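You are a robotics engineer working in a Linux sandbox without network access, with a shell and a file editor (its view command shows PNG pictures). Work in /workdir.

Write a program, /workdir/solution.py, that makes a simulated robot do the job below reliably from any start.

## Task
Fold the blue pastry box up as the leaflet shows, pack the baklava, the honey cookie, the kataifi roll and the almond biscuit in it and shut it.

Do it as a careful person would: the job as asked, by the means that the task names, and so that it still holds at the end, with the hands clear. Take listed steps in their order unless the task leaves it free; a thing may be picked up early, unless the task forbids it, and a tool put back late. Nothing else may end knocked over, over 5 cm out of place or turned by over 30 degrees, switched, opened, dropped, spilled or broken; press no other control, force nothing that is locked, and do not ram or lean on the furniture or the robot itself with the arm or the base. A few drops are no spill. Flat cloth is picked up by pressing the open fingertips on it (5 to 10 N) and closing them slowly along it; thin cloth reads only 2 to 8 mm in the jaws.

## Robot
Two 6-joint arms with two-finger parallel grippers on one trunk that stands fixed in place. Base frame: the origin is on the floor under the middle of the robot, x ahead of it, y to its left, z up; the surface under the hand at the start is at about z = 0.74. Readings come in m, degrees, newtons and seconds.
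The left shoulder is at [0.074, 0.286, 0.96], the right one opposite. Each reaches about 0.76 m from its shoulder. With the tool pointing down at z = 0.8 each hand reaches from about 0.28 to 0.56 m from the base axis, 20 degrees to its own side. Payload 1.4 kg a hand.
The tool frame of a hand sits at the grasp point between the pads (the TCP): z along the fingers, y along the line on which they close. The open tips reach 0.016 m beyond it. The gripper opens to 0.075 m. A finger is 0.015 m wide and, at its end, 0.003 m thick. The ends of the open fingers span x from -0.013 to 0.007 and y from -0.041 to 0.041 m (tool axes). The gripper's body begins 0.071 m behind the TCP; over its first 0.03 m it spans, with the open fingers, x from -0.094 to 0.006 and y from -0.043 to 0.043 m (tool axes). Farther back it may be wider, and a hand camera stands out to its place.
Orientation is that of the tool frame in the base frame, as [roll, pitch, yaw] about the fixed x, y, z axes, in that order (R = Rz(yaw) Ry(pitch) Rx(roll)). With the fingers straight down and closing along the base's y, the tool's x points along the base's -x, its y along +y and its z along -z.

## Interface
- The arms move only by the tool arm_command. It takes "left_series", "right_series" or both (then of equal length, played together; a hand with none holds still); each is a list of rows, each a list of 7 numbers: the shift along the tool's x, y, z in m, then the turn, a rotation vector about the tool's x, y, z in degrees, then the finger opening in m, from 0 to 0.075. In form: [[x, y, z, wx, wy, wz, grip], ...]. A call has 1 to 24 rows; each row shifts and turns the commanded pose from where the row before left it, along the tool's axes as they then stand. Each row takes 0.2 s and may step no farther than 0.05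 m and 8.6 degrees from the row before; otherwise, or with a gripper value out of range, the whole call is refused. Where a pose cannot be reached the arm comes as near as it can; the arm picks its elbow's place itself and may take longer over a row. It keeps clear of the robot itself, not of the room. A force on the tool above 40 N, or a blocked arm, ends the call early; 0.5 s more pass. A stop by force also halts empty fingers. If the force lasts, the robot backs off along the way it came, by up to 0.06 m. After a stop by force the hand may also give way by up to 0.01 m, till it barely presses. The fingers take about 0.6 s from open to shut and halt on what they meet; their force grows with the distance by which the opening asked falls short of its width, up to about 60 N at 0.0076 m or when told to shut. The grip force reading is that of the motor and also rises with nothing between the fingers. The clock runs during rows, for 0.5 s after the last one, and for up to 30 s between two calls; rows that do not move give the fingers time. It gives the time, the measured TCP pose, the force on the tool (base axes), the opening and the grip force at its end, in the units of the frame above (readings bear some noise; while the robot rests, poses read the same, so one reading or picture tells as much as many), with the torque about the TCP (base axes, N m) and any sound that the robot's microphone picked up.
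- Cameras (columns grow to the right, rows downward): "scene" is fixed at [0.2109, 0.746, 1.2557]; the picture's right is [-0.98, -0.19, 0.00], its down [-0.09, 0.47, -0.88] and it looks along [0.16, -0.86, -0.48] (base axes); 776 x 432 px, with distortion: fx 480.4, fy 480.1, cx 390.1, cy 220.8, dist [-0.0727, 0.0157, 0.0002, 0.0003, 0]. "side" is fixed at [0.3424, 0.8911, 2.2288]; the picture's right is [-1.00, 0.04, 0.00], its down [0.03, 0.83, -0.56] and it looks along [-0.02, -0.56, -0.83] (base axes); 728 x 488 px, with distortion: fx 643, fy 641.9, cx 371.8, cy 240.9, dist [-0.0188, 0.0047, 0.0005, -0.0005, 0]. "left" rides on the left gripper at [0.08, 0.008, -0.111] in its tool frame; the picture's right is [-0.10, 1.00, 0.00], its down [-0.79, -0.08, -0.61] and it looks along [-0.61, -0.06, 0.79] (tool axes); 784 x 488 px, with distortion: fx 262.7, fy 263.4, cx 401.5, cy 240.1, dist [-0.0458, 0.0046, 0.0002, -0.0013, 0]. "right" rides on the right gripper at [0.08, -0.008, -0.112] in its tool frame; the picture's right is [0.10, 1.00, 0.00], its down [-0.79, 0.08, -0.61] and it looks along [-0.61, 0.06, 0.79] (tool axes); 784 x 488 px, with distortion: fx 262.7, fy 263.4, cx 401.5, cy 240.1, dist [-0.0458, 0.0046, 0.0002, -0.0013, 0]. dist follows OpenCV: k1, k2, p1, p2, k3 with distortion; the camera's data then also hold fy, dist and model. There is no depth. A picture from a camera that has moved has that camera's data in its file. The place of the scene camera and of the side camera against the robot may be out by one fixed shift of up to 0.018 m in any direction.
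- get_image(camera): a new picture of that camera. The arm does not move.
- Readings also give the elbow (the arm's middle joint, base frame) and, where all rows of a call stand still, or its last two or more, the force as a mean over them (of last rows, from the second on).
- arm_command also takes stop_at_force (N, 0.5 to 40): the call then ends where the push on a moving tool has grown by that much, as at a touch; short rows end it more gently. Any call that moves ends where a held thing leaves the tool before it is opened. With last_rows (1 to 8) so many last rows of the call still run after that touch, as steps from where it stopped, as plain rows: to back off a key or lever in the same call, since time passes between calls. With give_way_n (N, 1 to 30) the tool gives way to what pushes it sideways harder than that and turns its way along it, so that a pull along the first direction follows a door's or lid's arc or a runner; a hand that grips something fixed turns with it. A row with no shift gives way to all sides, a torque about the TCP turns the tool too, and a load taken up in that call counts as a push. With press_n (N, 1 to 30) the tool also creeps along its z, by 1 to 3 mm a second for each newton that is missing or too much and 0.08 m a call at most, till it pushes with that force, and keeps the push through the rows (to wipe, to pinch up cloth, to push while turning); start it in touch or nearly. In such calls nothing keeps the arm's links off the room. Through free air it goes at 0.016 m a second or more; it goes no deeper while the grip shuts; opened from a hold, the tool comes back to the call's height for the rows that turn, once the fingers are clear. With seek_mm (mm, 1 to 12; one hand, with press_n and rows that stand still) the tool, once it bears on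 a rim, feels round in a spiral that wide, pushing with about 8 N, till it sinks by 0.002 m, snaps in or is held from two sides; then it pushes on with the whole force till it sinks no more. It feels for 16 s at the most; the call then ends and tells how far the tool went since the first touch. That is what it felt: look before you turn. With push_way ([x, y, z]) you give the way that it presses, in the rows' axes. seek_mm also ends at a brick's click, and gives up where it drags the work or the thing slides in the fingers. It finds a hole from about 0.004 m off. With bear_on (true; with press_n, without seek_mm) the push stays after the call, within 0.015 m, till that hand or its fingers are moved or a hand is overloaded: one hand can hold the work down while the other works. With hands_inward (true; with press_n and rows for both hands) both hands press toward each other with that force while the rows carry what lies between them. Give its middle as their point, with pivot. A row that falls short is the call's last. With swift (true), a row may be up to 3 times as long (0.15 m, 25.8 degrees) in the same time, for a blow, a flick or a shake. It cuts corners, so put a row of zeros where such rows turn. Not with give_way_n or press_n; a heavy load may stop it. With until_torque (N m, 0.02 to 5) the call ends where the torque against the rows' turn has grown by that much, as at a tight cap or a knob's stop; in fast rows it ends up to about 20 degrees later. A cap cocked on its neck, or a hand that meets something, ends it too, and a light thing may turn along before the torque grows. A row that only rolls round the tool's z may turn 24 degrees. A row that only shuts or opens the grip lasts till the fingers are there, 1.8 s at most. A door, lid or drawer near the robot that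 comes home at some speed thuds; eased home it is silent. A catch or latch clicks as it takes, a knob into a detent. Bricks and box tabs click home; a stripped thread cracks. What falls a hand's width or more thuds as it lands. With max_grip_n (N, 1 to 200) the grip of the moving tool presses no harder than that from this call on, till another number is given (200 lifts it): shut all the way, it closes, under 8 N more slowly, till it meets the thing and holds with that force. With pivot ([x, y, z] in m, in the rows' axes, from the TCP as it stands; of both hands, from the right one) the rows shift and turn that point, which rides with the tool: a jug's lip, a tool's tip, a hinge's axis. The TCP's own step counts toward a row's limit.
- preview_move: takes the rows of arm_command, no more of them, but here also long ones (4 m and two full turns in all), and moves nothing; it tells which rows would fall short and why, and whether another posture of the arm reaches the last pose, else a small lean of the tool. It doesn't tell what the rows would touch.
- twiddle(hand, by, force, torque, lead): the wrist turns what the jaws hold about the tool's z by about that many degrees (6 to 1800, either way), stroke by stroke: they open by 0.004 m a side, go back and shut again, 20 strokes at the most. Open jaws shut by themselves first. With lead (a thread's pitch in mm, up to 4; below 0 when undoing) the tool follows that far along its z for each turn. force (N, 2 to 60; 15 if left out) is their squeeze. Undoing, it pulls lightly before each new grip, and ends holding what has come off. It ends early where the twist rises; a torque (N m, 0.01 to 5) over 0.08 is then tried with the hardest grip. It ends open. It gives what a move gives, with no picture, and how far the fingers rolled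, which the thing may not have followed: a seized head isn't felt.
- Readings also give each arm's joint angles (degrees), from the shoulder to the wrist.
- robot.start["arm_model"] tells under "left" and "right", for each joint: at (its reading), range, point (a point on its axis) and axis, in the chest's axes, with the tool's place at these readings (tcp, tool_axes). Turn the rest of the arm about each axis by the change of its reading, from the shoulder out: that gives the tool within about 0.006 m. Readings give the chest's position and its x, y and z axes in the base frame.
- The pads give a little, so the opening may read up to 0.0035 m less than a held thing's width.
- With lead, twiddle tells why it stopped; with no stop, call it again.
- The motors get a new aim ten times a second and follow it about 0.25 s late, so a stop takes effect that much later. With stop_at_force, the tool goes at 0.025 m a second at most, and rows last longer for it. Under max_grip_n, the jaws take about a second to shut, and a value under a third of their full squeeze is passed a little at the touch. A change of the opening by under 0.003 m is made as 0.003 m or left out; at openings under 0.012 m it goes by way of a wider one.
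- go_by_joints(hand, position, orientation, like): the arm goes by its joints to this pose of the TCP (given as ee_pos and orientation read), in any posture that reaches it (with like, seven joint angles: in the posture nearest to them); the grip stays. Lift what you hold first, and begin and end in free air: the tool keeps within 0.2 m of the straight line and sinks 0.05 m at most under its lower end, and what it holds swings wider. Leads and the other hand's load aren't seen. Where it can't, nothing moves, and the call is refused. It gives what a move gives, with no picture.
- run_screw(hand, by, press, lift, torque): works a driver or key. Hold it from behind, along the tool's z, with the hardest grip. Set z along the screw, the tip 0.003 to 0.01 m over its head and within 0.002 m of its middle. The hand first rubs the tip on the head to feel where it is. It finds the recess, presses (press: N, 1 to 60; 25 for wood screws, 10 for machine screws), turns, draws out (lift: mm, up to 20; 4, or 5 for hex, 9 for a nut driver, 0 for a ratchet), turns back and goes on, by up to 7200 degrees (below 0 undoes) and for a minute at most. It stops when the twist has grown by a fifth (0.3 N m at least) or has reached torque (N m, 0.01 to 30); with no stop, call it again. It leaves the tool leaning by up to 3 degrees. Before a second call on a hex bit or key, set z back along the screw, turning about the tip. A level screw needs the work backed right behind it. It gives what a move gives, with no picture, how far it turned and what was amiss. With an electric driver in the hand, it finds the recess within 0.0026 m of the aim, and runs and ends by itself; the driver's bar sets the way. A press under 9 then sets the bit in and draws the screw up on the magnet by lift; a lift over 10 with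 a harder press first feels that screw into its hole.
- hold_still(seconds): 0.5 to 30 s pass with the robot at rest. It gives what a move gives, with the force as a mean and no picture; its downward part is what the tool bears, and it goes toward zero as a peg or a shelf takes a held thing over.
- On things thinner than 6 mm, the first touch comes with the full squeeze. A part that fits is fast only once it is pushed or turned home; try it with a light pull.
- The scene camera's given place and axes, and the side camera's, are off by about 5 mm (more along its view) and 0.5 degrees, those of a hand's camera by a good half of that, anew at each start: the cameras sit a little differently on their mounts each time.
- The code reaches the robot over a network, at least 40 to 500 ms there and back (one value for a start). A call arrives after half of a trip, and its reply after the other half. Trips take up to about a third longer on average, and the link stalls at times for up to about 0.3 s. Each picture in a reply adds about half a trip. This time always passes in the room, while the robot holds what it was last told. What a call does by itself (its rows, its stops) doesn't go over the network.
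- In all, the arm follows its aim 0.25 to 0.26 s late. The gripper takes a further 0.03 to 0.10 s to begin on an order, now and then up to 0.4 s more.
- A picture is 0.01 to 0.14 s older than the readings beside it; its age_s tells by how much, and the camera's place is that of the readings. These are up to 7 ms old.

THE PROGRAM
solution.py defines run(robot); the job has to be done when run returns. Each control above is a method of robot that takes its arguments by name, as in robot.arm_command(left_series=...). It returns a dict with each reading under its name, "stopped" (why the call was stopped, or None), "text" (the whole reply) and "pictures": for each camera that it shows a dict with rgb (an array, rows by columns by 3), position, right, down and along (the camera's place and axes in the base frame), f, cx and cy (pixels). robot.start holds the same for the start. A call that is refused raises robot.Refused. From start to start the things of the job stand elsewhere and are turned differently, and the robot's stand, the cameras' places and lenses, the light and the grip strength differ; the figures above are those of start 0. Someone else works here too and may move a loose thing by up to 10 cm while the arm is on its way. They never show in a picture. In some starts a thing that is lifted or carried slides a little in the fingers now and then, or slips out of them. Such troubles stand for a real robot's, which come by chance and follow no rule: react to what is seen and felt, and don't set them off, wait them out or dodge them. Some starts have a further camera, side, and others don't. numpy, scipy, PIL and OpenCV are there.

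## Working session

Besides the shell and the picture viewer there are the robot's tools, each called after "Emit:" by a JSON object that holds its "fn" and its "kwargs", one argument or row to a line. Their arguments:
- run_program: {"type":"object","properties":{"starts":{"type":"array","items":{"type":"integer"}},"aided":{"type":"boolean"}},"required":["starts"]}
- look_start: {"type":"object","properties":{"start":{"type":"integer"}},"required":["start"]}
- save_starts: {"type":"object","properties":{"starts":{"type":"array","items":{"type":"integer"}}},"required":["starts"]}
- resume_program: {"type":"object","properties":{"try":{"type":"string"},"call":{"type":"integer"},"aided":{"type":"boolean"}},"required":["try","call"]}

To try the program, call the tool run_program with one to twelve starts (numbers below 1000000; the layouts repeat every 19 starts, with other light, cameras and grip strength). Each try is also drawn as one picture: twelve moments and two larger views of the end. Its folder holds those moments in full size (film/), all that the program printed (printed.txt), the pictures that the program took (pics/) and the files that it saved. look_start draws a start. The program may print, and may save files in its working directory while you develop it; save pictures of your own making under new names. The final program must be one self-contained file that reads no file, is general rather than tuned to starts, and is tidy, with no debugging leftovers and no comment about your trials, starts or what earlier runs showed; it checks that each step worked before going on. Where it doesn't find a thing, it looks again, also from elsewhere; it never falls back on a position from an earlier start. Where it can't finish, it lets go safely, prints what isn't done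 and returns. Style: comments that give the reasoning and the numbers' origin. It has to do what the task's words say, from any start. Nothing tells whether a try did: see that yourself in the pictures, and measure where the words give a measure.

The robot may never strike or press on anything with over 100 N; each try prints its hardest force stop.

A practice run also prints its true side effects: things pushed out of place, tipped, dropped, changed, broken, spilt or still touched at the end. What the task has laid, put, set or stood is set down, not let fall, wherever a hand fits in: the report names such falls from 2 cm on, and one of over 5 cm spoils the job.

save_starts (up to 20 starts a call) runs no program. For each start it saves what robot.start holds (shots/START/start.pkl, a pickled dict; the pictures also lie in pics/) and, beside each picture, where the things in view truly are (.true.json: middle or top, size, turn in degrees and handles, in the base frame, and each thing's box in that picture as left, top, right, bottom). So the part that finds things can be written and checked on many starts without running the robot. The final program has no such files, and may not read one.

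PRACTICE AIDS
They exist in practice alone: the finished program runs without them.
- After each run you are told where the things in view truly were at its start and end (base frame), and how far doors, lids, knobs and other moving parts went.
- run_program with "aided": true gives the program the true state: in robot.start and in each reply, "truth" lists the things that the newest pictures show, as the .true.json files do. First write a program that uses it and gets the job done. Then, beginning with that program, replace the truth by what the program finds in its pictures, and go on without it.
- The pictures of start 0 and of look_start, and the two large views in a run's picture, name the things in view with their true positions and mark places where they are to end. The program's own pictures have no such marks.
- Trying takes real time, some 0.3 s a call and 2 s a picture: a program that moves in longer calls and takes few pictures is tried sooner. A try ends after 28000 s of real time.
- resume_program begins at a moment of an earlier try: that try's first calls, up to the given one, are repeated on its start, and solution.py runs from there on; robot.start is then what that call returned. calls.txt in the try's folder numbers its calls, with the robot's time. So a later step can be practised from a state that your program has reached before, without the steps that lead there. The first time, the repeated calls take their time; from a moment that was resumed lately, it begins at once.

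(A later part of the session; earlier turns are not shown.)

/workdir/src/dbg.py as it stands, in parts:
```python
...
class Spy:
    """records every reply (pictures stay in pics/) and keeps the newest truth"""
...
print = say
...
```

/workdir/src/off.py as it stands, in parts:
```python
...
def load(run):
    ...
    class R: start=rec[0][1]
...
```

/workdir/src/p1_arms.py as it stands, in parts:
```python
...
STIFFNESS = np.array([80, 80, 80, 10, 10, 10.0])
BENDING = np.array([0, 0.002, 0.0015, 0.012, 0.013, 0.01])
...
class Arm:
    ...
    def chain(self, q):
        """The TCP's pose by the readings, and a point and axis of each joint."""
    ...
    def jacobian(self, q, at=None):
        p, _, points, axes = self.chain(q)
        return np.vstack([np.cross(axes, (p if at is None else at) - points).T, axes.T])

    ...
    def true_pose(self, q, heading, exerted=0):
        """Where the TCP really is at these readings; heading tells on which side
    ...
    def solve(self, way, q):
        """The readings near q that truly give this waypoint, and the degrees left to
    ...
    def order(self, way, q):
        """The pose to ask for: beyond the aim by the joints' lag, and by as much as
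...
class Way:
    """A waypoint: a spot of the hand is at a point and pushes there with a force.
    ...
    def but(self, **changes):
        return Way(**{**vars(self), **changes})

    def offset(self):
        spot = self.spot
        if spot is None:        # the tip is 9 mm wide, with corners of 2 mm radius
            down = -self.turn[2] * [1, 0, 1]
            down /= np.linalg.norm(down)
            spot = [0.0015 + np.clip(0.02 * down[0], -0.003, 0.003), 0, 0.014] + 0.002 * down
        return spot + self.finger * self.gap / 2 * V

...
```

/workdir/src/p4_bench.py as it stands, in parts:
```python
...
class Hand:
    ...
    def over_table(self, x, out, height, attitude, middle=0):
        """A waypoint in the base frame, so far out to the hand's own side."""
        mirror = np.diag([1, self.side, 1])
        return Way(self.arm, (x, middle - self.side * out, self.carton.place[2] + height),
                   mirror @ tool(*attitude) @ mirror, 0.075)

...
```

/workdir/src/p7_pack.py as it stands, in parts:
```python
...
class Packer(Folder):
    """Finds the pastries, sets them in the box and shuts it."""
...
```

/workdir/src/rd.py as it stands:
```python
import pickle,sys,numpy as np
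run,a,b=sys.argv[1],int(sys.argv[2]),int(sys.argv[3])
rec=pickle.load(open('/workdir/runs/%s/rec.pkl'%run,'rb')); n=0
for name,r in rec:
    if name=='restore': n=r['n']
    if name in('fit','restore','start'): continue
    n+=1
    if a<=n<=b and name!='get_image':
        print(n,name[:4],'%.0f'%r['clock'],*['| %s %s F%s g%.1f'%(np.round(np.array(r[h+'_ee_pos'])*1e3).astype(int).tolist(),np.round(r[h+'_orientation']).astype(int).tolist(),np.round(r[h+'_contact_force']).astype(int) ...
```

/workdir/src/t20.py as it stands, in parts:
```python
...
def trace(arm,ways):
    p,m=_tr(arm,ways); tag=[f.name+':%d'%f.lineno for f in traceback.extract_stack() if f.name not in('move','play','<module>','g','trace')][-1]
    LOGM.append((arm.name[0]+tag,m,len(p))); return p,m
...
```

View /workdir/runs/090_start0/film.png

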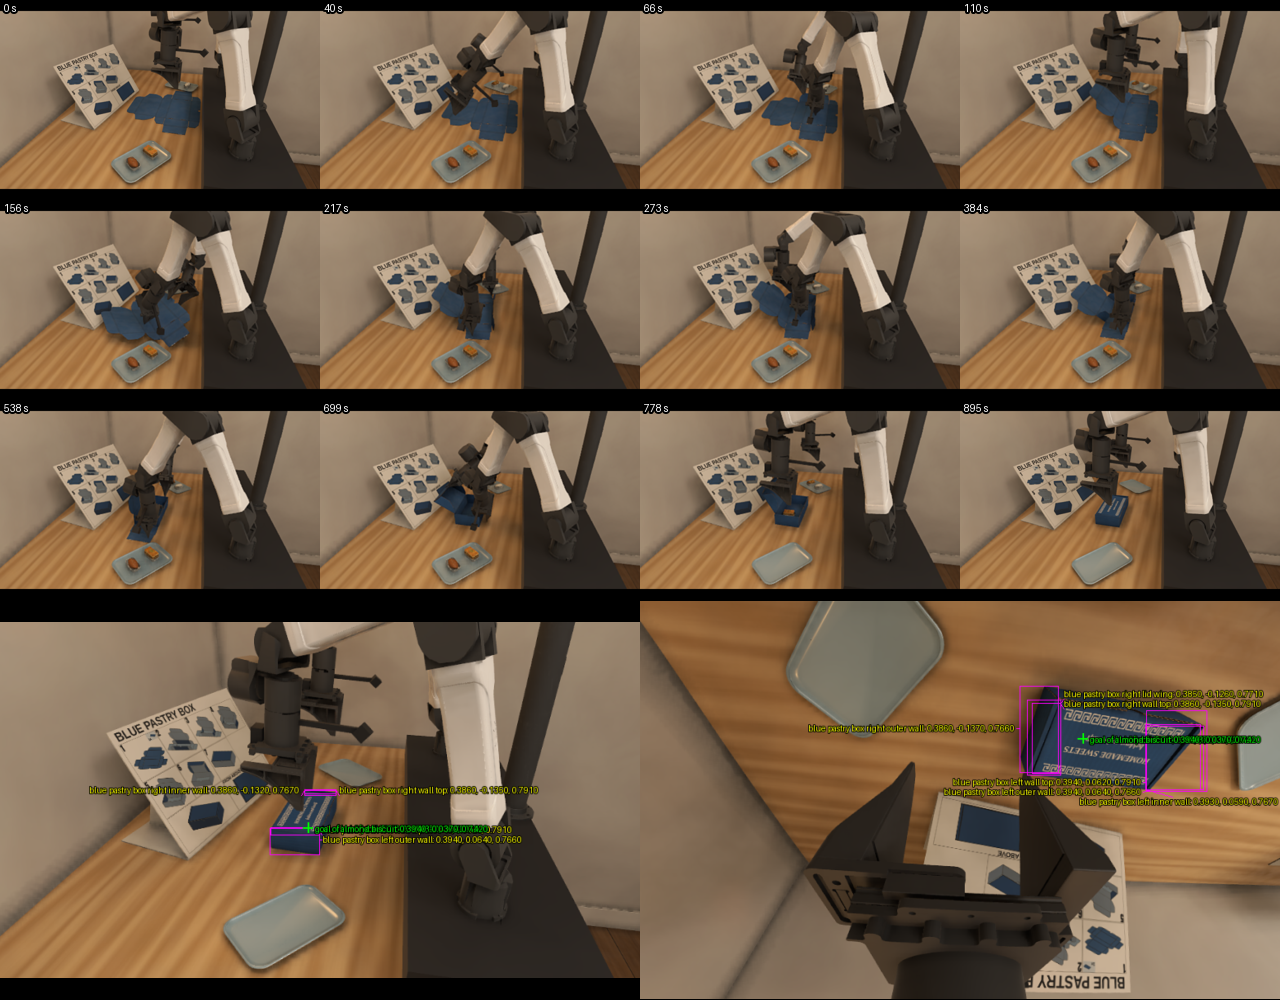

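```bash
cd /workdir/runs; for d in 07[0-9]_* 08[0-9]_*; do [ -f $d/log.txt ] && grep -q "^ slid" $d/log.txt && { echo "== $d"; awk '/^ cal 10/{print} /^# raise the front/{exit} /^ slid/{s=$0; getline; print s " ==>" substr($0,1,60)}' $d/log.txt | cut -c1-150; }; done | head -80; diff <(grep -A45 "def tracks" ../bak/p4_bench.py) /dev/null | cut -c1-170 | head -70
```

```text
== 077_start2
 cal 10 [497, 66, 740] 150.7 ([-2, -4, 0], np.float64(-0.5))
 slid 30 to [390, 0] 75.0 goal [390, 0, 0] ==>Traceback (most recent call last):
== 077_start4
 cal 10 [265, 43, 740] 29.9 ([-6, 8, 0], np.float64(1.8))
 slid 4 to [250, 0] 20.0 goal [250, 0, 20] ==> look 24 m754/6 at [261, 22] 29.4 err [1, 0] 0.3  
 slid 2 to [250, 0] 20.0 goal [250, 0, 20] ==> look 32 m755/6 at [256, 11] 28.4 err [1, -1] 0.4  
 slid 2 to [250, 0] 20.0 goal [250, 0, 20] ==> look 40 m737/6 at [253, 4] 28.3 err [1, 0] 0.4  
 slid 2 to [250, 0] 20.0 goal [250, 0, 20] ==> look 48 m734/7 at [253, 5] 28.2 err [1, 0] 0.3  
 slid 2 to [250, 0] 20.0 goal [250, 0, 20] ==> look 56 m731/7 at [252, 4] 28.1 err [1, -1] 0.2  
 slid 2 to [250, 0] 20.0 goal [250, 0, 20] ==> look 64 m734/7 at [252, 4] 28.1 err [1, 0] 0.2  
 slid 2 to [250, 0] 20.0 goal [250, 0, 20] ==> look 72 m736/6 at [252, 4] 28.1 err [1, 0] 0.4  
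 slid 2 to [250, 0] 20.0 goal [250, 0, 20] ==> look 80 m734/7 at [252, 4] 28.1 err [1, 0] 0.3  
 slid 2 to [250, 0] 20.0 goal [250, 0, 20] ==> look 88 m728/6 at [251, 4] 28.1 err [1, -1] 0.3  
 slid 2 to [250, 0] 20.0 goal [250, 0, 20] ==> look 96 m730/6 at [251, 4] 28.0 err [0, 0] 0.2  
 slid 2 to [250, 0] 20.0 goal [250, 0, 20] ==> look 104 m732/6 at [251, 4] 27.9 err [0, 0] 0.2  
 slid 2 to [250, 0] 20.0 goal [250, 0, 20] ==> look 112 m733/6 at [251, 3] 27.8 err [0, 0] 0.1  
== 077_start6
 slid 31 to [350, 20] -80.0 goal [340, 0, 0] ==>Traceback (most recent call last):
== 080_start18
 cal 10 [419, -51, 740] -8.3 ([11, -8, 0], np.float64(-1.0))
 slid 5 to [390, 0] 0.0 goal [390, 0, 0] ==> look4 37 m856/14 at [405, -14] -4.3 err [1, 0] 0.0  
== 080_start6
 slid 31 to [350, 20] -85.0 goal [340, 0, 0] ==> NOFIT4 39 m58/115 at [350, 20] -85.0 err [45, -13] 46.5  
 slid 26 to [350, 10] -60.0 goal [340, 0, 0] ==> NOFIT4 49 m14/197 at [350, 10] -60.0 err [63, -27] 46.7  
 slid 21 to [340, 10] -35.0 goal [340, 0, 0] ==> NOFIT4 59 m52/218 at [340, 10] -35.0 err [59, -44] 42.8  
 slid 18 to [330, 0] -20.0 goal [340, 0, 0] ==> NOFIT4 69 m48/202 at [330, 0] -20.0 err [79, -14] 34.9  
 slid 11 to [340, 0] 0.0 goal [340, 0, 0] ==> look4 79 m815/9 at [303, 7] -16.6 err [0, 0] -0.1  
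 slid 4 to [340, 0] 0.0 goal [340, 0, 0] ==> look4 88 m862/13 at [333, 5] -4.1 err [0, 1] -0.3  
== 081_start18
 slid 2 to [390, 0] 0.0 goal [390, 0, 0] ==> look4 104 m762/15 at [395, -5] -1.6 err [0, 0] 0.2  ba38 rb
== 082_start6
 slid 31 to [350, 20] -85.0 goal [340, 0, 0] ==> NOFIT4 42 m48/280 at [350, 20] -85.0 err [21, -77] 59.6  
== 083_start6
 slid 31 to [350, 20] -85.0 goal [340, 0, 0] ==> look4 42 m651/6 at [321, 25] -104.9 err [-1, 1] -0.1  
 slid 21 to [340, 10] -35.0 goal [340, 0, 0] ==> look4 68 m822/9 at [342, 14] -42.4 err [0, 1] 0.1  
== 084_start18
 cal 10 [418, -51, 740] -8.3 ([10, -8, 0], np.float64(-1.0))
 slid 5 to [390, 0] 0.0 goal [390, 0, 0] ==> look4 26 m850/14 at [399, -10] -1.9 err [0, -1] -0.0  
== 084_start4
 cal 10 [264, 43, 740] 29.9 ([-7, 8, 0], np.float64(1.7))
 slid 4 to [250, 0] 20.0 goal [250, 0, 20] ==> look4 26 m773/8 at [256, 9] 23.4 err [1, -1] -0.1  
 slid 1 to [250, 0] 20.0 goal [250, 0, 20] ==> look4 35 m752/8 at [253, 3] 21.7 err [1, -1] -0.0  
== 084_start6
 slid 31 to [350, 10] -90.0 goal [340, 0, 0] ==> look4 26 m774/7 at [348, 19] -93.7 err [0, 0] -0.1  
 slid 19 to [340, 0] -30.0 goal [340, 0, 0] ==> look4 36 m843/9 at [345, 7] -35.4 err [1, 1] 0.0  
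 slid 7 to [340, 0] 0.0 goal [340, 0, 0] ==> look4 46 m858/11 at [339, 7] -10.5 err [0, 0] -0.1  
 slid 2 to [340, 0] 0.0 goal [340, 0, 0] ==> look4 55 m864/12 at [337, 5] -4.5 err [0, 1] -0.1  
== 087_start0
 cal 10 [264, -106, 740] -1.5 ([-6, 0, 0], np.float64(-0.7))
 slid 9 to [290, -20] 15.0 goal [290, -20, 15] ==> look4 26 m783/9 at [292, -43] 13.3 err [-1, 0] 0.1  
== 087_start1
 cal 10 [248, 120, 740] -26.5 ([-7, 4, 0], np.float64(-0.2))
 slid 12 to [310, 0] 10.0 goal [310, 0, 10] ==> look4 26 m788/12 at [302, 15] 6.3 err [0, 0] 0.4  
 slid 1 to [310, 0] 10.0 goal [310, 0, 10] ==> look4 59 m807/11 at [305, 9] 7.5 err [1, 0] -0.3  
== 087_start18
 cal 10 [420, -51, 740] -8.3 ([12, -8, 0], np.float64(-1.0))
 slid 5 to [390, 0] 0.0 goal [390, 0, 0] ==> look4 26 m846/15 at [401, -11] -2.1 err [0, -1] 0.0  
== 087_start2
 cal 10 [497, 67, 740] 150.7 ([-2, -3, 0], np.float64(-0.5))
 slid 30 to [390, 0] 85.0 goal [390, 0, 0] ==> look4 26 m798/9 at [420, -6] 94.2 err [0, -1] -0.3  
 slid 19 to [390, 0] 30.0 goal [390, 0, 0] ==> look4 36 m816/13 at [385, -9] 36.5 err [0, 0] 0.1  
 slid 7 to [390, 0] 0.0 goal [390, 0, 0] ==> look4 46 m837/17 at [382, -6] 6.5 err [0, 0] -0.1  
== 087_start3
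 cal 10 [410, 16, 740] -34.7 ([1, 6, 0], np.float64(0.7))
 slid 7 to [390, 0] 0.0 goal [390, 0, 0] ==> look4 26 m838/11 at [384, 9] -7.6 err [0, 1] 0.1  
 slid 2 to [390, 0] 0.0 goal [390, 0, 0] ==> look4 35 m841/11 at [388, 4] -2.1 err [1, 0] 0.1  
== 087_start4
 cal 10 [265, 43, 740] 29.9 ([-6, 8, 0], np.float64(1.8))
 slid 4 to [250, 0] 20.0 goal [250, 0, 20] ==> look4 26 m745/8 at [258, 10] 23.9 err [1, -1] 0.1  
 slid 1 to [250, 0] 20.0 goal [250, 0, 20] ==> look4 35 m729/8 at [254, 3] 21.8 err [1, 0] 0.3  
== 089_start0
 cal 10 [264, -106, 741] -1.4 ([-6, 0, 1], np.float64(-0.6))
 slid 8 to [290, -30] 10.0 goal [290, -30, 10] ==> look4 29 m783/10 at [292, -44] 8.3 err [0, 1] 0.2  
 slid 1 to [290, -30] 10.0 goal [290, -30, 10] ==> look4 41 m777/10 at [293, -31] 9.3 err [-1, 0] 0.1  
 slid 1 to [290, -30] 10.0 goal [290, -30, 10] ==> look4 77 m784/10 at [293, -32] 9.3 err [0, 0] -0.1  
 slid 1 to [290, -30] 10.0 goal [290, -30, 10] ==> look4 86 m788/10 at [293, -32] 9.3 err [0, 0] -0.0  
== 089_start18
 cal 10 [419, -51, 739] -8.3 ([11, -8, -1], np.float64(-1.1))
 slid 5 to [390, 0] 0.0 goal [390, 0, 0] ==> look4 28 m842/14 at [401, -7] -1.7 err [1, -1] 0.1  
1,44d0
<     def tracks(self, hand, cartons):
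<         """For each spot and attitude, a fingertip's places on these cartons while in reach."""
<         spots = [(0.065, 0.01)] + [(0.17, 0)] * int(abs(self.angles[end_panel('outer', hand.side)]) < 45)
<         if self.angles['back'] < 5:
<             spots = [(side * u, v) for side in (1, -1)
<                      for u, v in ((0.17, 0), (0.115, -0.072), (0.11, 0.075), (0.09, 0.165), (0.04, 0.215), (0.04, -0.07))]
<         tracks = []
<         for u, v in spots:
<             for attitude, nearest in (((90, 25, 0), 0.22), ((0, 25, 0), 0.34)):     # nearer, it would touch the trunk
<                 track, q = [], hand.arm.aim
<                 for carton in cartons:
<                     way = hand.over_table(0, 0, 0, attitude).but(point=carton.place + carton.axes @ (hand.side * u, v, 0.002), gap=0)
<                     q, margin = hand.arm.solve(way, q)
<                     if margin < 0 or way.point[0] < nearest:
<                         break
<                     track.append(way)
<                 tracks.append(track)
<         return tracks
< 
<     def slide(self, route):
<         """Both hands press a fingertip on the carton and take it along the route as far
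<         as they get in one stroke. One hand alone would slip before the carton turned."""
<         cartons = [self.carton] + [Carton((x, y, self.carton.place[2]), yaw) for x, y, yaw in route[:13]]
<         best = (2, None)
<         for pair in itertools.product(*[self.tracks(self.hands[side], cartons) for side in (1, -1)]):
<             apart = np.array([left.point[1] - right.point[1] for right, left in zip(*pair)])
<             count = int(np.cumprod(apart > 0.18).sum())
<             if count and count + apart[:count].min() > best[0]:
<                 best = count + apart[:count].min(), [track[:count] for track in pair]
<         if not best[1]:
<             raise Trouble('the hands do not reach the carton')
<         push, down, along, up = 9, [], [], []
<         for first, *rest in best[1]:
<             down += [first.but(point=first.point + height * Z) for height in (0.1, 0.03, 0.008)]
<             along += [first.but(rows=2), first.but(force=-push * Z)]
<             for last, way in zip([first] + rest, rest):
<                 ahead = (way.point - last.point) / max(np.linalg.norm(way.point - last.point), 0.008)
<                 along.append(way.but(force=push * TABLE_FRICTION * ahead - push * Z, rows=2))
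<             # As the push fades, the soft wrists pull the carton the last of the way.
<             along += [way.but(force=-push * Z, rows=2), way.but(rows=4)]
<             up += [way.but(point=way.point + height * Z) for height in (0.005, 0.1)]
<         for ways in (down, along, up):
<             self.move(*ways)
<         self.carton.place, self.carton.yaw = cartons[len(rest)].place, cartons[len(rest)].yaw
```

```bash
cd /workdir/src && cat off.py t22.py; cat > t23.py <<'E'
from off import *
import pickle
b=Packer(Spy(type('R',(),dict(start=pickle.load(open('/workdir/shots/0/start.pkl','rb')),Refused=Exception))()))
h=b.left; arm=h.arm
for x,out in ((0.33,0.2),(0.45,0.18),(0.5,0.05)):
  for att in ((90,12,0),(90,25,0),(90,35,0),(90,0,0),(90,-15,0),(0,25,0)):
    w=h.over_table(x,out,0.002,att).but(gap=0); q=arm.aim
    path,m=trace(arm,[w]); q=path[-1][1]
    J=arm.jacobian(q,w.point)[:3]; C=J@np.diag(1/STIFFNESS+BENDING)@J.T*1e3
    pen=[]
    for f in ((0,0),(5.2,0),(-5.2,0),(0,5.2),(0,-5.2)):
        ww=w.but(force=(*f,-8)); arm.aim=q; arm.lead=np.zeros(6); p,R=arm.order(ww,q); p0,R0=arm.chain(q)[:2]
        pen.append((p0+R0@ww.offset()-p-R@ww.offset())[2]*1e3)
    print(x,out,att,'m%.0f'%m,'Cz',np.round(C[2],2),'Cxx %.1f Cyy %.1f'%(C[0,0],C[1,1]),'pen',np.round(pen).astype(int))
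E
python3 t23.py
```

```text
"""offline helpers: replay the pictures of a run"""
import os,sys,glob,json; os.makedirs('/tmp/dry',exist_ok=True); os.chdir('/tmp/dry')
exec(''.join(open(f).read() for f in sorted(glob.glob('/workdir/src/p[0-9]_*.py'))+['/workdir/src/dbg.py']))
from PIL import Image
del print
def load(run):
    d='/workdir/runs/'+run; rec=pickle.load(open(d+'/rec.pkl','rb'))
    class R: start=rec[0][1]
    rig=Rig(R); views=[]; spy=Spy(R); fs={c:[f for f in sorted(glob.glob(d+'/pics/*_%s.png'%c)) if '/000_' not in f] for c in('left','right')}
    for i,(name,r) in enumerate(rec[1:],1):
        spy.note(name,r)
        if name=='get_image':
            cam=list(r['pictures'])[0]
            if cam not in('left','right'): continue
            r['pictures'][cam]['rgb']=np.array(Image.open(fs[cam].pop(0)).convert('RGB'))
            R.get_image=lambda camera:r; views.append(View(R,rig.arms[1 if cam=='right' else -1])); views[-1].n=i
        elif 'left_ee_pos' in r: rig.take(r)
    return rig,views,spy
def save(im,name='a'): Image.fromarray(np.clip(im,0,255).astype(np.uint8)).save('/workdir/v/%s.png'%name)
def tile(ims,n): ims=list(ims); ims+=[ims[0]*0]*(-len(ims)%n); return np.vstack([np.hstack(ims[i:i+n]) for i in range(0,len(ims),n)])
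def up(m): return m[::-1,::-1]
exec(open('/workdir/src/off.py').read())
class Fake:
    Refused=ValueError; start=pickle.load(open('/workdir/shots/18/start.pkl','rb'))
for run,ck,goal in (('089_start4','1',(0.33,0,40)),('089_start4','2',(0.34,-0.05,5)),('089_start0','1',(0.35,-0.01,35)),('089_start0','5',(0.39,-0.06,0)),('089_start4','13',(0.39,0.02,0)),('087_start2','0',(0.35,0,10))):
    b=restore(Fake,Packer,run,ck); b.rig.script=[]
    for s in(1,-1):
        if b.tabs[s]>1: b.rigid|={end_panel('outer',s)}
    if ck=='13': b.carton.place[0]=0.28
    W=[]; mv=b.move; b.move=lambda *w,**k:(W.append(w),mv(*w,**k))
    r=b.table.route(b.carton,np.array(goal)); c0=b.carton.copy(); t=time.time(); b.slide(r)
    print(run,ck,len(r),I(b.carton.pose()*[1e3,1e3,1]),[(I((w.point-c0.place)@c0.axes,1e3),I(np.degrees(np.arccos(-w.turn[2,2])))) for w in W[0][2::3]],round(time.time()-t,1))
0.33 0.2 (90, 12, 0) m18 Cz [ 1.88 -0.55  1.42] Cxx 10.9 Cyy 6.1 pen [11 -1 14 12  7]
0.33 0.2 (90, 25, 0) m37 Cz [ 2.15 -1.22  1.56] Cxx 11.5 Cyy 5.3 pen [12 -1 15 16  6]
0.33 0.2 (90, 35, 0) m34 Cz [ 2.03 -1.57  1.81] Cxx 11.3 Cyy 4.7 pen [14  1 17 20  6]
0.33 0.2 (90, 0, 0) m37 Cz [1.37 0.22 1.54] Cxx 9.9 Cyy 6.5 pen [12  2 13  9 11]
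0.33 0.2 (90, -15, 0) m49 Cz [0.69 1.25 2.13] Cxx 8.4 Cyy 6.3 pen [17  9 16 10 20]
0.33 0.2 (0, 25, 0) m27 Cz [ 3.57 -1.24  1.95] Cxx 10.1 Cyy 6.2 pen [15 -3 24 18  9]
0.45 0.18 (90, 12, 0) m30 Cz [ 2.43 -0.59  2.81] Cxx 11.0 Cyy 6.9 pen [22  8 27 23 19]
0.45 0.18 (90, 25, 0) m39 Cz [ 2.68 -1.3   2.95] Cxx 11.3 Cyy 6.4 pen [23  8 28 27 17]
0.45 0.18 (90, 35, 0) m35 Cz [ 2.63 -1.7   3.22] Cxx 11.0 Cyy 5.8 pen [25 10 31 32 17]
0.45 0.18 (90, 0, 0) m38 Cz [2.   0.13 2.92] Cxx 10.2 Cyy 7.0 pen [23 11 27 21 22]
0.45 0.18 (90, -15, 0) m33 Cz [1.39 1.02 3.45] Cxx 8.7 Cyy 6.7 pen [27 18 30 22 30]
0.45 0.18 (0, 25, 0) m35 Cz [ 4.27 -1.22  3.4 ] Cxx 10.3 Cyy 7.0 pen [27  6 38 29 21]
0.5 0.05 (90, 12, 0) m30 Cz [ 2.51 -1.26  4.3 ] Cxx 10.2 Cyy 8.5 pen [34 21 40 37 28]
0.5 0.05 (90, 25, 0) m35 Cz [ 3.07 -2.22  4.58] Cxx 10.7 Cyy 7.9 pen [36 21 43 43 26]
0.5 0.05 (90, 35, 0) m47 Cz [ 3.31 -2.69  4.97] Cxx 10.7 Cyy 7.1 pen [39 23 47 49 27]
0.5 0.05 (90, 0, 0) m13 Cz [ 1.86 -0.25  4.36] Cxx 9.2 Cyy 8.5 pen [35 24 39 34 32]
0.5 0.05 (90, -15, 0) m-4 Cz [1.94 0.39 4.72] Cxx 8.0 Cyy 8.1 pen [38 27 42 34 37]
0.5 0.05 (0, 25, 0) m-17 Cz [ 1.43 -0.38  4.23] Cxx 9.0 Cyy 8.6 pen [34 26 38 34 31]
```

```bash
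cd /workdir/src && cat > t23.py <<'E'
from off import *
import pickle
b=Packer(Spy(type('R',(),dict(start=pickle.load(open('/workdir/shots/0/start.pkl','rb')),Refused=Exception))()))
h=b.left; arm=h.arm; q0=arm.aim
for x,out in ((0.27,0.2),(0.33,0.2),(0.33,0.1),(0.4,0.18),(0.47,0.18)):
  for att in ((90,12,0),(90,25,0),(90,12,15),(90,12,25),(90,12,35),(90,25,25),(90,12,-20),(90,-12,0),(90,-12,20),(0,-20,0)):
    w=h.over_table(x,out,0.002,att).but(gap=0); arm.aim=q0; arm.way=Way(arm,*arm.true_pose(q0,arm.heading),0,spot=(0,0,0))
    path,m=trace(arm,[w]); q=path[-1][1]
    pen=[]
    for f in ((0,0),(5.2,0),(-5.2,0),(0,5.2),(0,-5.2)):
        ww=w.but(force=(*f,-8)); arm.aim=q; arm.lead=np.zeros(6); p,R=arm.order(ww,q); p0,R0=arm.chain(q)[:2]
        pen.append((p0+R0@ww.offset()-p-R@ww.offset())[2]*1e3)
    print(x,out,att,'m%.0f'%arm.solve(w,q)[1],'z',np.round(w.turn[:,2],1),'pen',np.round(pen).astype(int))
E
python3 t23.py; python3 rd.py 090_start4 206 210; python3 rd.py 090_start18 198 202
```

```text
0.27 0.2 (90, 12, 0) m27 z [ 0.  -0.2 -1. ] pen [ 8 -4  9  8  3]
0.27 0.2 (90, 25, 0) m23 z [ 0.  -0.4 -0.9] pen [ 9 -4 11 13  2]
0.27 0.2 (90, 12, 15) m43 z [-0.3 -0.2 -0.9] pen [10  6  3  8  7]
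0.27 0.2 (90, 12, 25) m38 z [-0.4 -0.2 -0.9] pen [15 17  4 12 14]
0.27 0.2 (90, 12, 35) m25 z [-0.6 -0.2 -0.8] pen [23 29  9 19 23]
0.27 0.2 (90, 25, 25) m29 z [-0.4 -0.4 -0.8] pen [15 16  4 16 11]
0.27 0.2 (90, 12, -20) m10 z [ 0.3 -0.2 -0.9] pen [14 -4 24 16  6]
0.27 0.2 (90, -12, 0) m41 z [-0.   0.2 -1. ] pen [12  6 11  5 14]
0.27 0.2 (90, -12, 20) m35 z [-0.3  0.2 -0.9] pen [19 21 10 10 23]
0.27 0.2 (0, -20, 0) m40 z [-0.3  0.  -0.9] pen [18 22  6 17 16]
0.33 0.2 (90, 12, 0) m41 z [ 0.  -0.2 -1. ] pen [11 -1 14 12  7]
0.33 0.2 (90, 25, 0) m37 z [ 0.  -0.4 -0.9] pen [12 -1 15 16  6]
0.33 0.2 (90, 12, 15) m41 z [-0.3 -0.2 -0.9] pen [13  9  8 12 11]
0.33 0.2 (90, 12, 25) m29 z [-0.4 -0.2 -0.9] pen [19 20  9 17 18]
0.33 0.2 (90, 12, 35) m15 z [-0.6 -0.2 -0.8] pen [26 32 14 24 27]
0.33 0.2 (90, 25, 25) m26 z [-0.4 -0.4 -0.8] pen [18 19  9 20 15]
0.33 0.2 (90, 12, -20) m21 z [ 0.3 -0.2 -0.9] pen [18 -2 30 21 12]
0.33 0.2 (90, -12, 0) m52 z [-0.   0.2 -1. ] pen [15  8 15  9 17]
0.33 0.2 (90, -12, 20) m27 z [-0.3  0.2 -0.9] pen [22 23 14 15 26]
0.33 0.2 (0, -20, 0) m30 z [-0.3  0.  -0.9] pen [22 25 11 21 20]
0.33 0.1 (90, 12, 0) m54 z [ 0.  -0.2 -1. ] pen [15  4 19 17  8]
0.33 0.1 (90, 25, 0) m45 z [ 0.  -0.4 -0.9] pen [17  4 22 24  6]
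0.33 0.1 (90, 12, 15) m42 z [-0.3 -0.2 -0.9] pen [17 12 13 17 12]
0.33 0.1 (90, 12, 25) m27 z [-0.4 -0.2 -0.9] pen [21 22 14 20 19]
0.33 0.1 (90, 12, 35) m12 z [-0.6 -0.2 -0.8] pen [29 33 18 26 27]
0.33 0.1 (90, 25, 25) m34 z [-0.4 -0.4 -0.8] pen [21 20 14 23 15]
0.33 0.1 (90, 12, -20) m36 z [ 0.3 -0.2 -0.9] pen [21  4 32 25 10]
0.33 0.1 (90, -12, 0) m40 z [-0.   0.2 -1. ] pen [20 13 20 14 20]
0.33 0.1 (90, -12, 20) m17 z [-0.3  0.2 -0.9] pen [26 27 19 19 29]
0.33 0.1 (0, -20, 0) m25 z [-0.3  0.  -0.9] pen [25 28 16 24 21]
0.4 0.18 (90, 12, 0) m46 z [ 0.  -0.2 -1. ] pen [18  4 21 18 14]
0.4 0.18 (90, 25, 0) m41 z [ 0.  -0.4 -0.9] pen [19  4 23 23 12]
0.4 0.18 (90, 12, 15) m32 z [-0.3 -0.2 -0.9] pen [19 14 15 19 17]
0.4 0.18 (90, 12, 25) m16 z [-0.4 -0.2 -0.9] pen [25 25 16 23 23]
0.4 0.18 (90, 12, 35) m-1 z [-0.6 -0.2 -0.8] pen [31 35 20 29 31]
0.4 0.18 (90, 25, 25) m17 z [-0.4 -0.4 -0.8] pen [24 24 17 26 20]
0.4 0.18 (90, 12, -20) m39 z [ 0.3 -0.2 -0.9] pen [25  3 38 28 18]
0.4 0.18 (90, -12, 0) m42 z [-0.   0.2 -1. ] pen [21 12 23 16 23]
0.4 0.18 (90, -12, 20) m13 z [-0.3  0.2 -0.9] pen [28 27 21 21 32]
0.4 0.18 (0, -20, 0) m15 z [-0.3  0.  -0.9] pen [28 30 19 27 26]
0.47 0.18 (90, 12, 0) m43 z [ 0.  -0.2 -1. ] pen [25 10 29 25 21]
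0.47 0.18 (90, 25, 0) m38 z [ 0.  -0.4 -0.9] pen [26 10 31 30 19]
0.47 0.18 (90, 12, 15) m17 z [-0.3 -0.2 -0.9] pen [26 21 23 26 24]
0.47 0.18 (90, 12, 25) m-3 z [-0.4 -0.2 -0.9] pen [30 28 27 29 29]
0.47 0.18 (90, 12, 35) m-13 z [-0.6 -0.2 -0.8] pen [30 28 27 29 28]
0.47 0.18 (90, 25, 25) m-1 z [-0.4 -0.4 -0.8] pen [31 29 28 32 26]
0.47 0.18 (90, 12, -20) m49 z [ 0.3 -0.2 -0.9] pen [32  9 47 35 27]
0.47 0.18 (90, -12, 0) m32 z [-0.   0.2 -1. ] pen [28 18 31 23 30]
0.47 0.18 (90, -12, 20) m-4 z [-0.3  0.2 -0.9] pen [32 29 29 26 35]
0.47 0.18 (0, -20, 0) m-5 z [-0.3  0.  -0.9] pen [31 32 26 31 29]
206 arm_ 309 | [302, -244, 937] [-178, 1, 178] F[3, 0, 1] g74.6 | [332, -27, 776] [175, 41, 90] F[0, 0, 2] g0.0
207 arm_ 310 | [302, -244, 937] [-178, 1, 178] F[2, 1, 1] g74.6 | [329, -25, 771] [176, 40, 91] F[0, -1, 14] g0.0
208 arm_ 313 | [257, -199, 753] [170, 22, -133] F[0, 0, 1] g0.0 | [333, -29, 776] [175, 42, 90] F[0, 0, 0] g0.0
209 arm_ 314 | [257, -199, 753] [171, 22, -133] F[0, -1, 0] g0.0 | [333, -28, 776] [175, 42, 90] F[-1, -1, 1] g0.0
210 arm_ 315 | [252, -196, 755] [169, 22, -134] F[-1, 0, 7] g19.8 | [332, -27, 775] [175, 41, 91] F[0, 0, 1] g20.2
198 arm_ 317 | [394, -98, 771] [177, 32, -180] F[0, 0, 1] g6.1 | [398, 110, 750] [174, 37, 178] F[-3, 2, 12] g1.1
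199 arm_ 319 | [393, -99, 767] [178, 33, -179] F[-6, -1, 24] g6.3 | [399, 110, 750] [174, 37, 178] F[-1, 2, 10] g1.1
200 arm_ 320 | [388, -100, 757] [179, 31, -178] F[-1, 0, 4] g11.1 | [400, 109, 750] [174, 38, 179] F[0, -2, 1] g1.1
201 arm_ 322 | [388, -104, 757] [180, 31, -178] F[-6, -3, 7] g19.9 | [400, 110, 750] [174, 37, 179] F[-3, 3, 12] g1.1
202 arm_ 323 | [388, -103, 757] [180, 31, -178] F[-5, -3, 8] g19.9 | [401, 109, 751] [174, 37, 179] F[-4, 4, 1] g1.1
```

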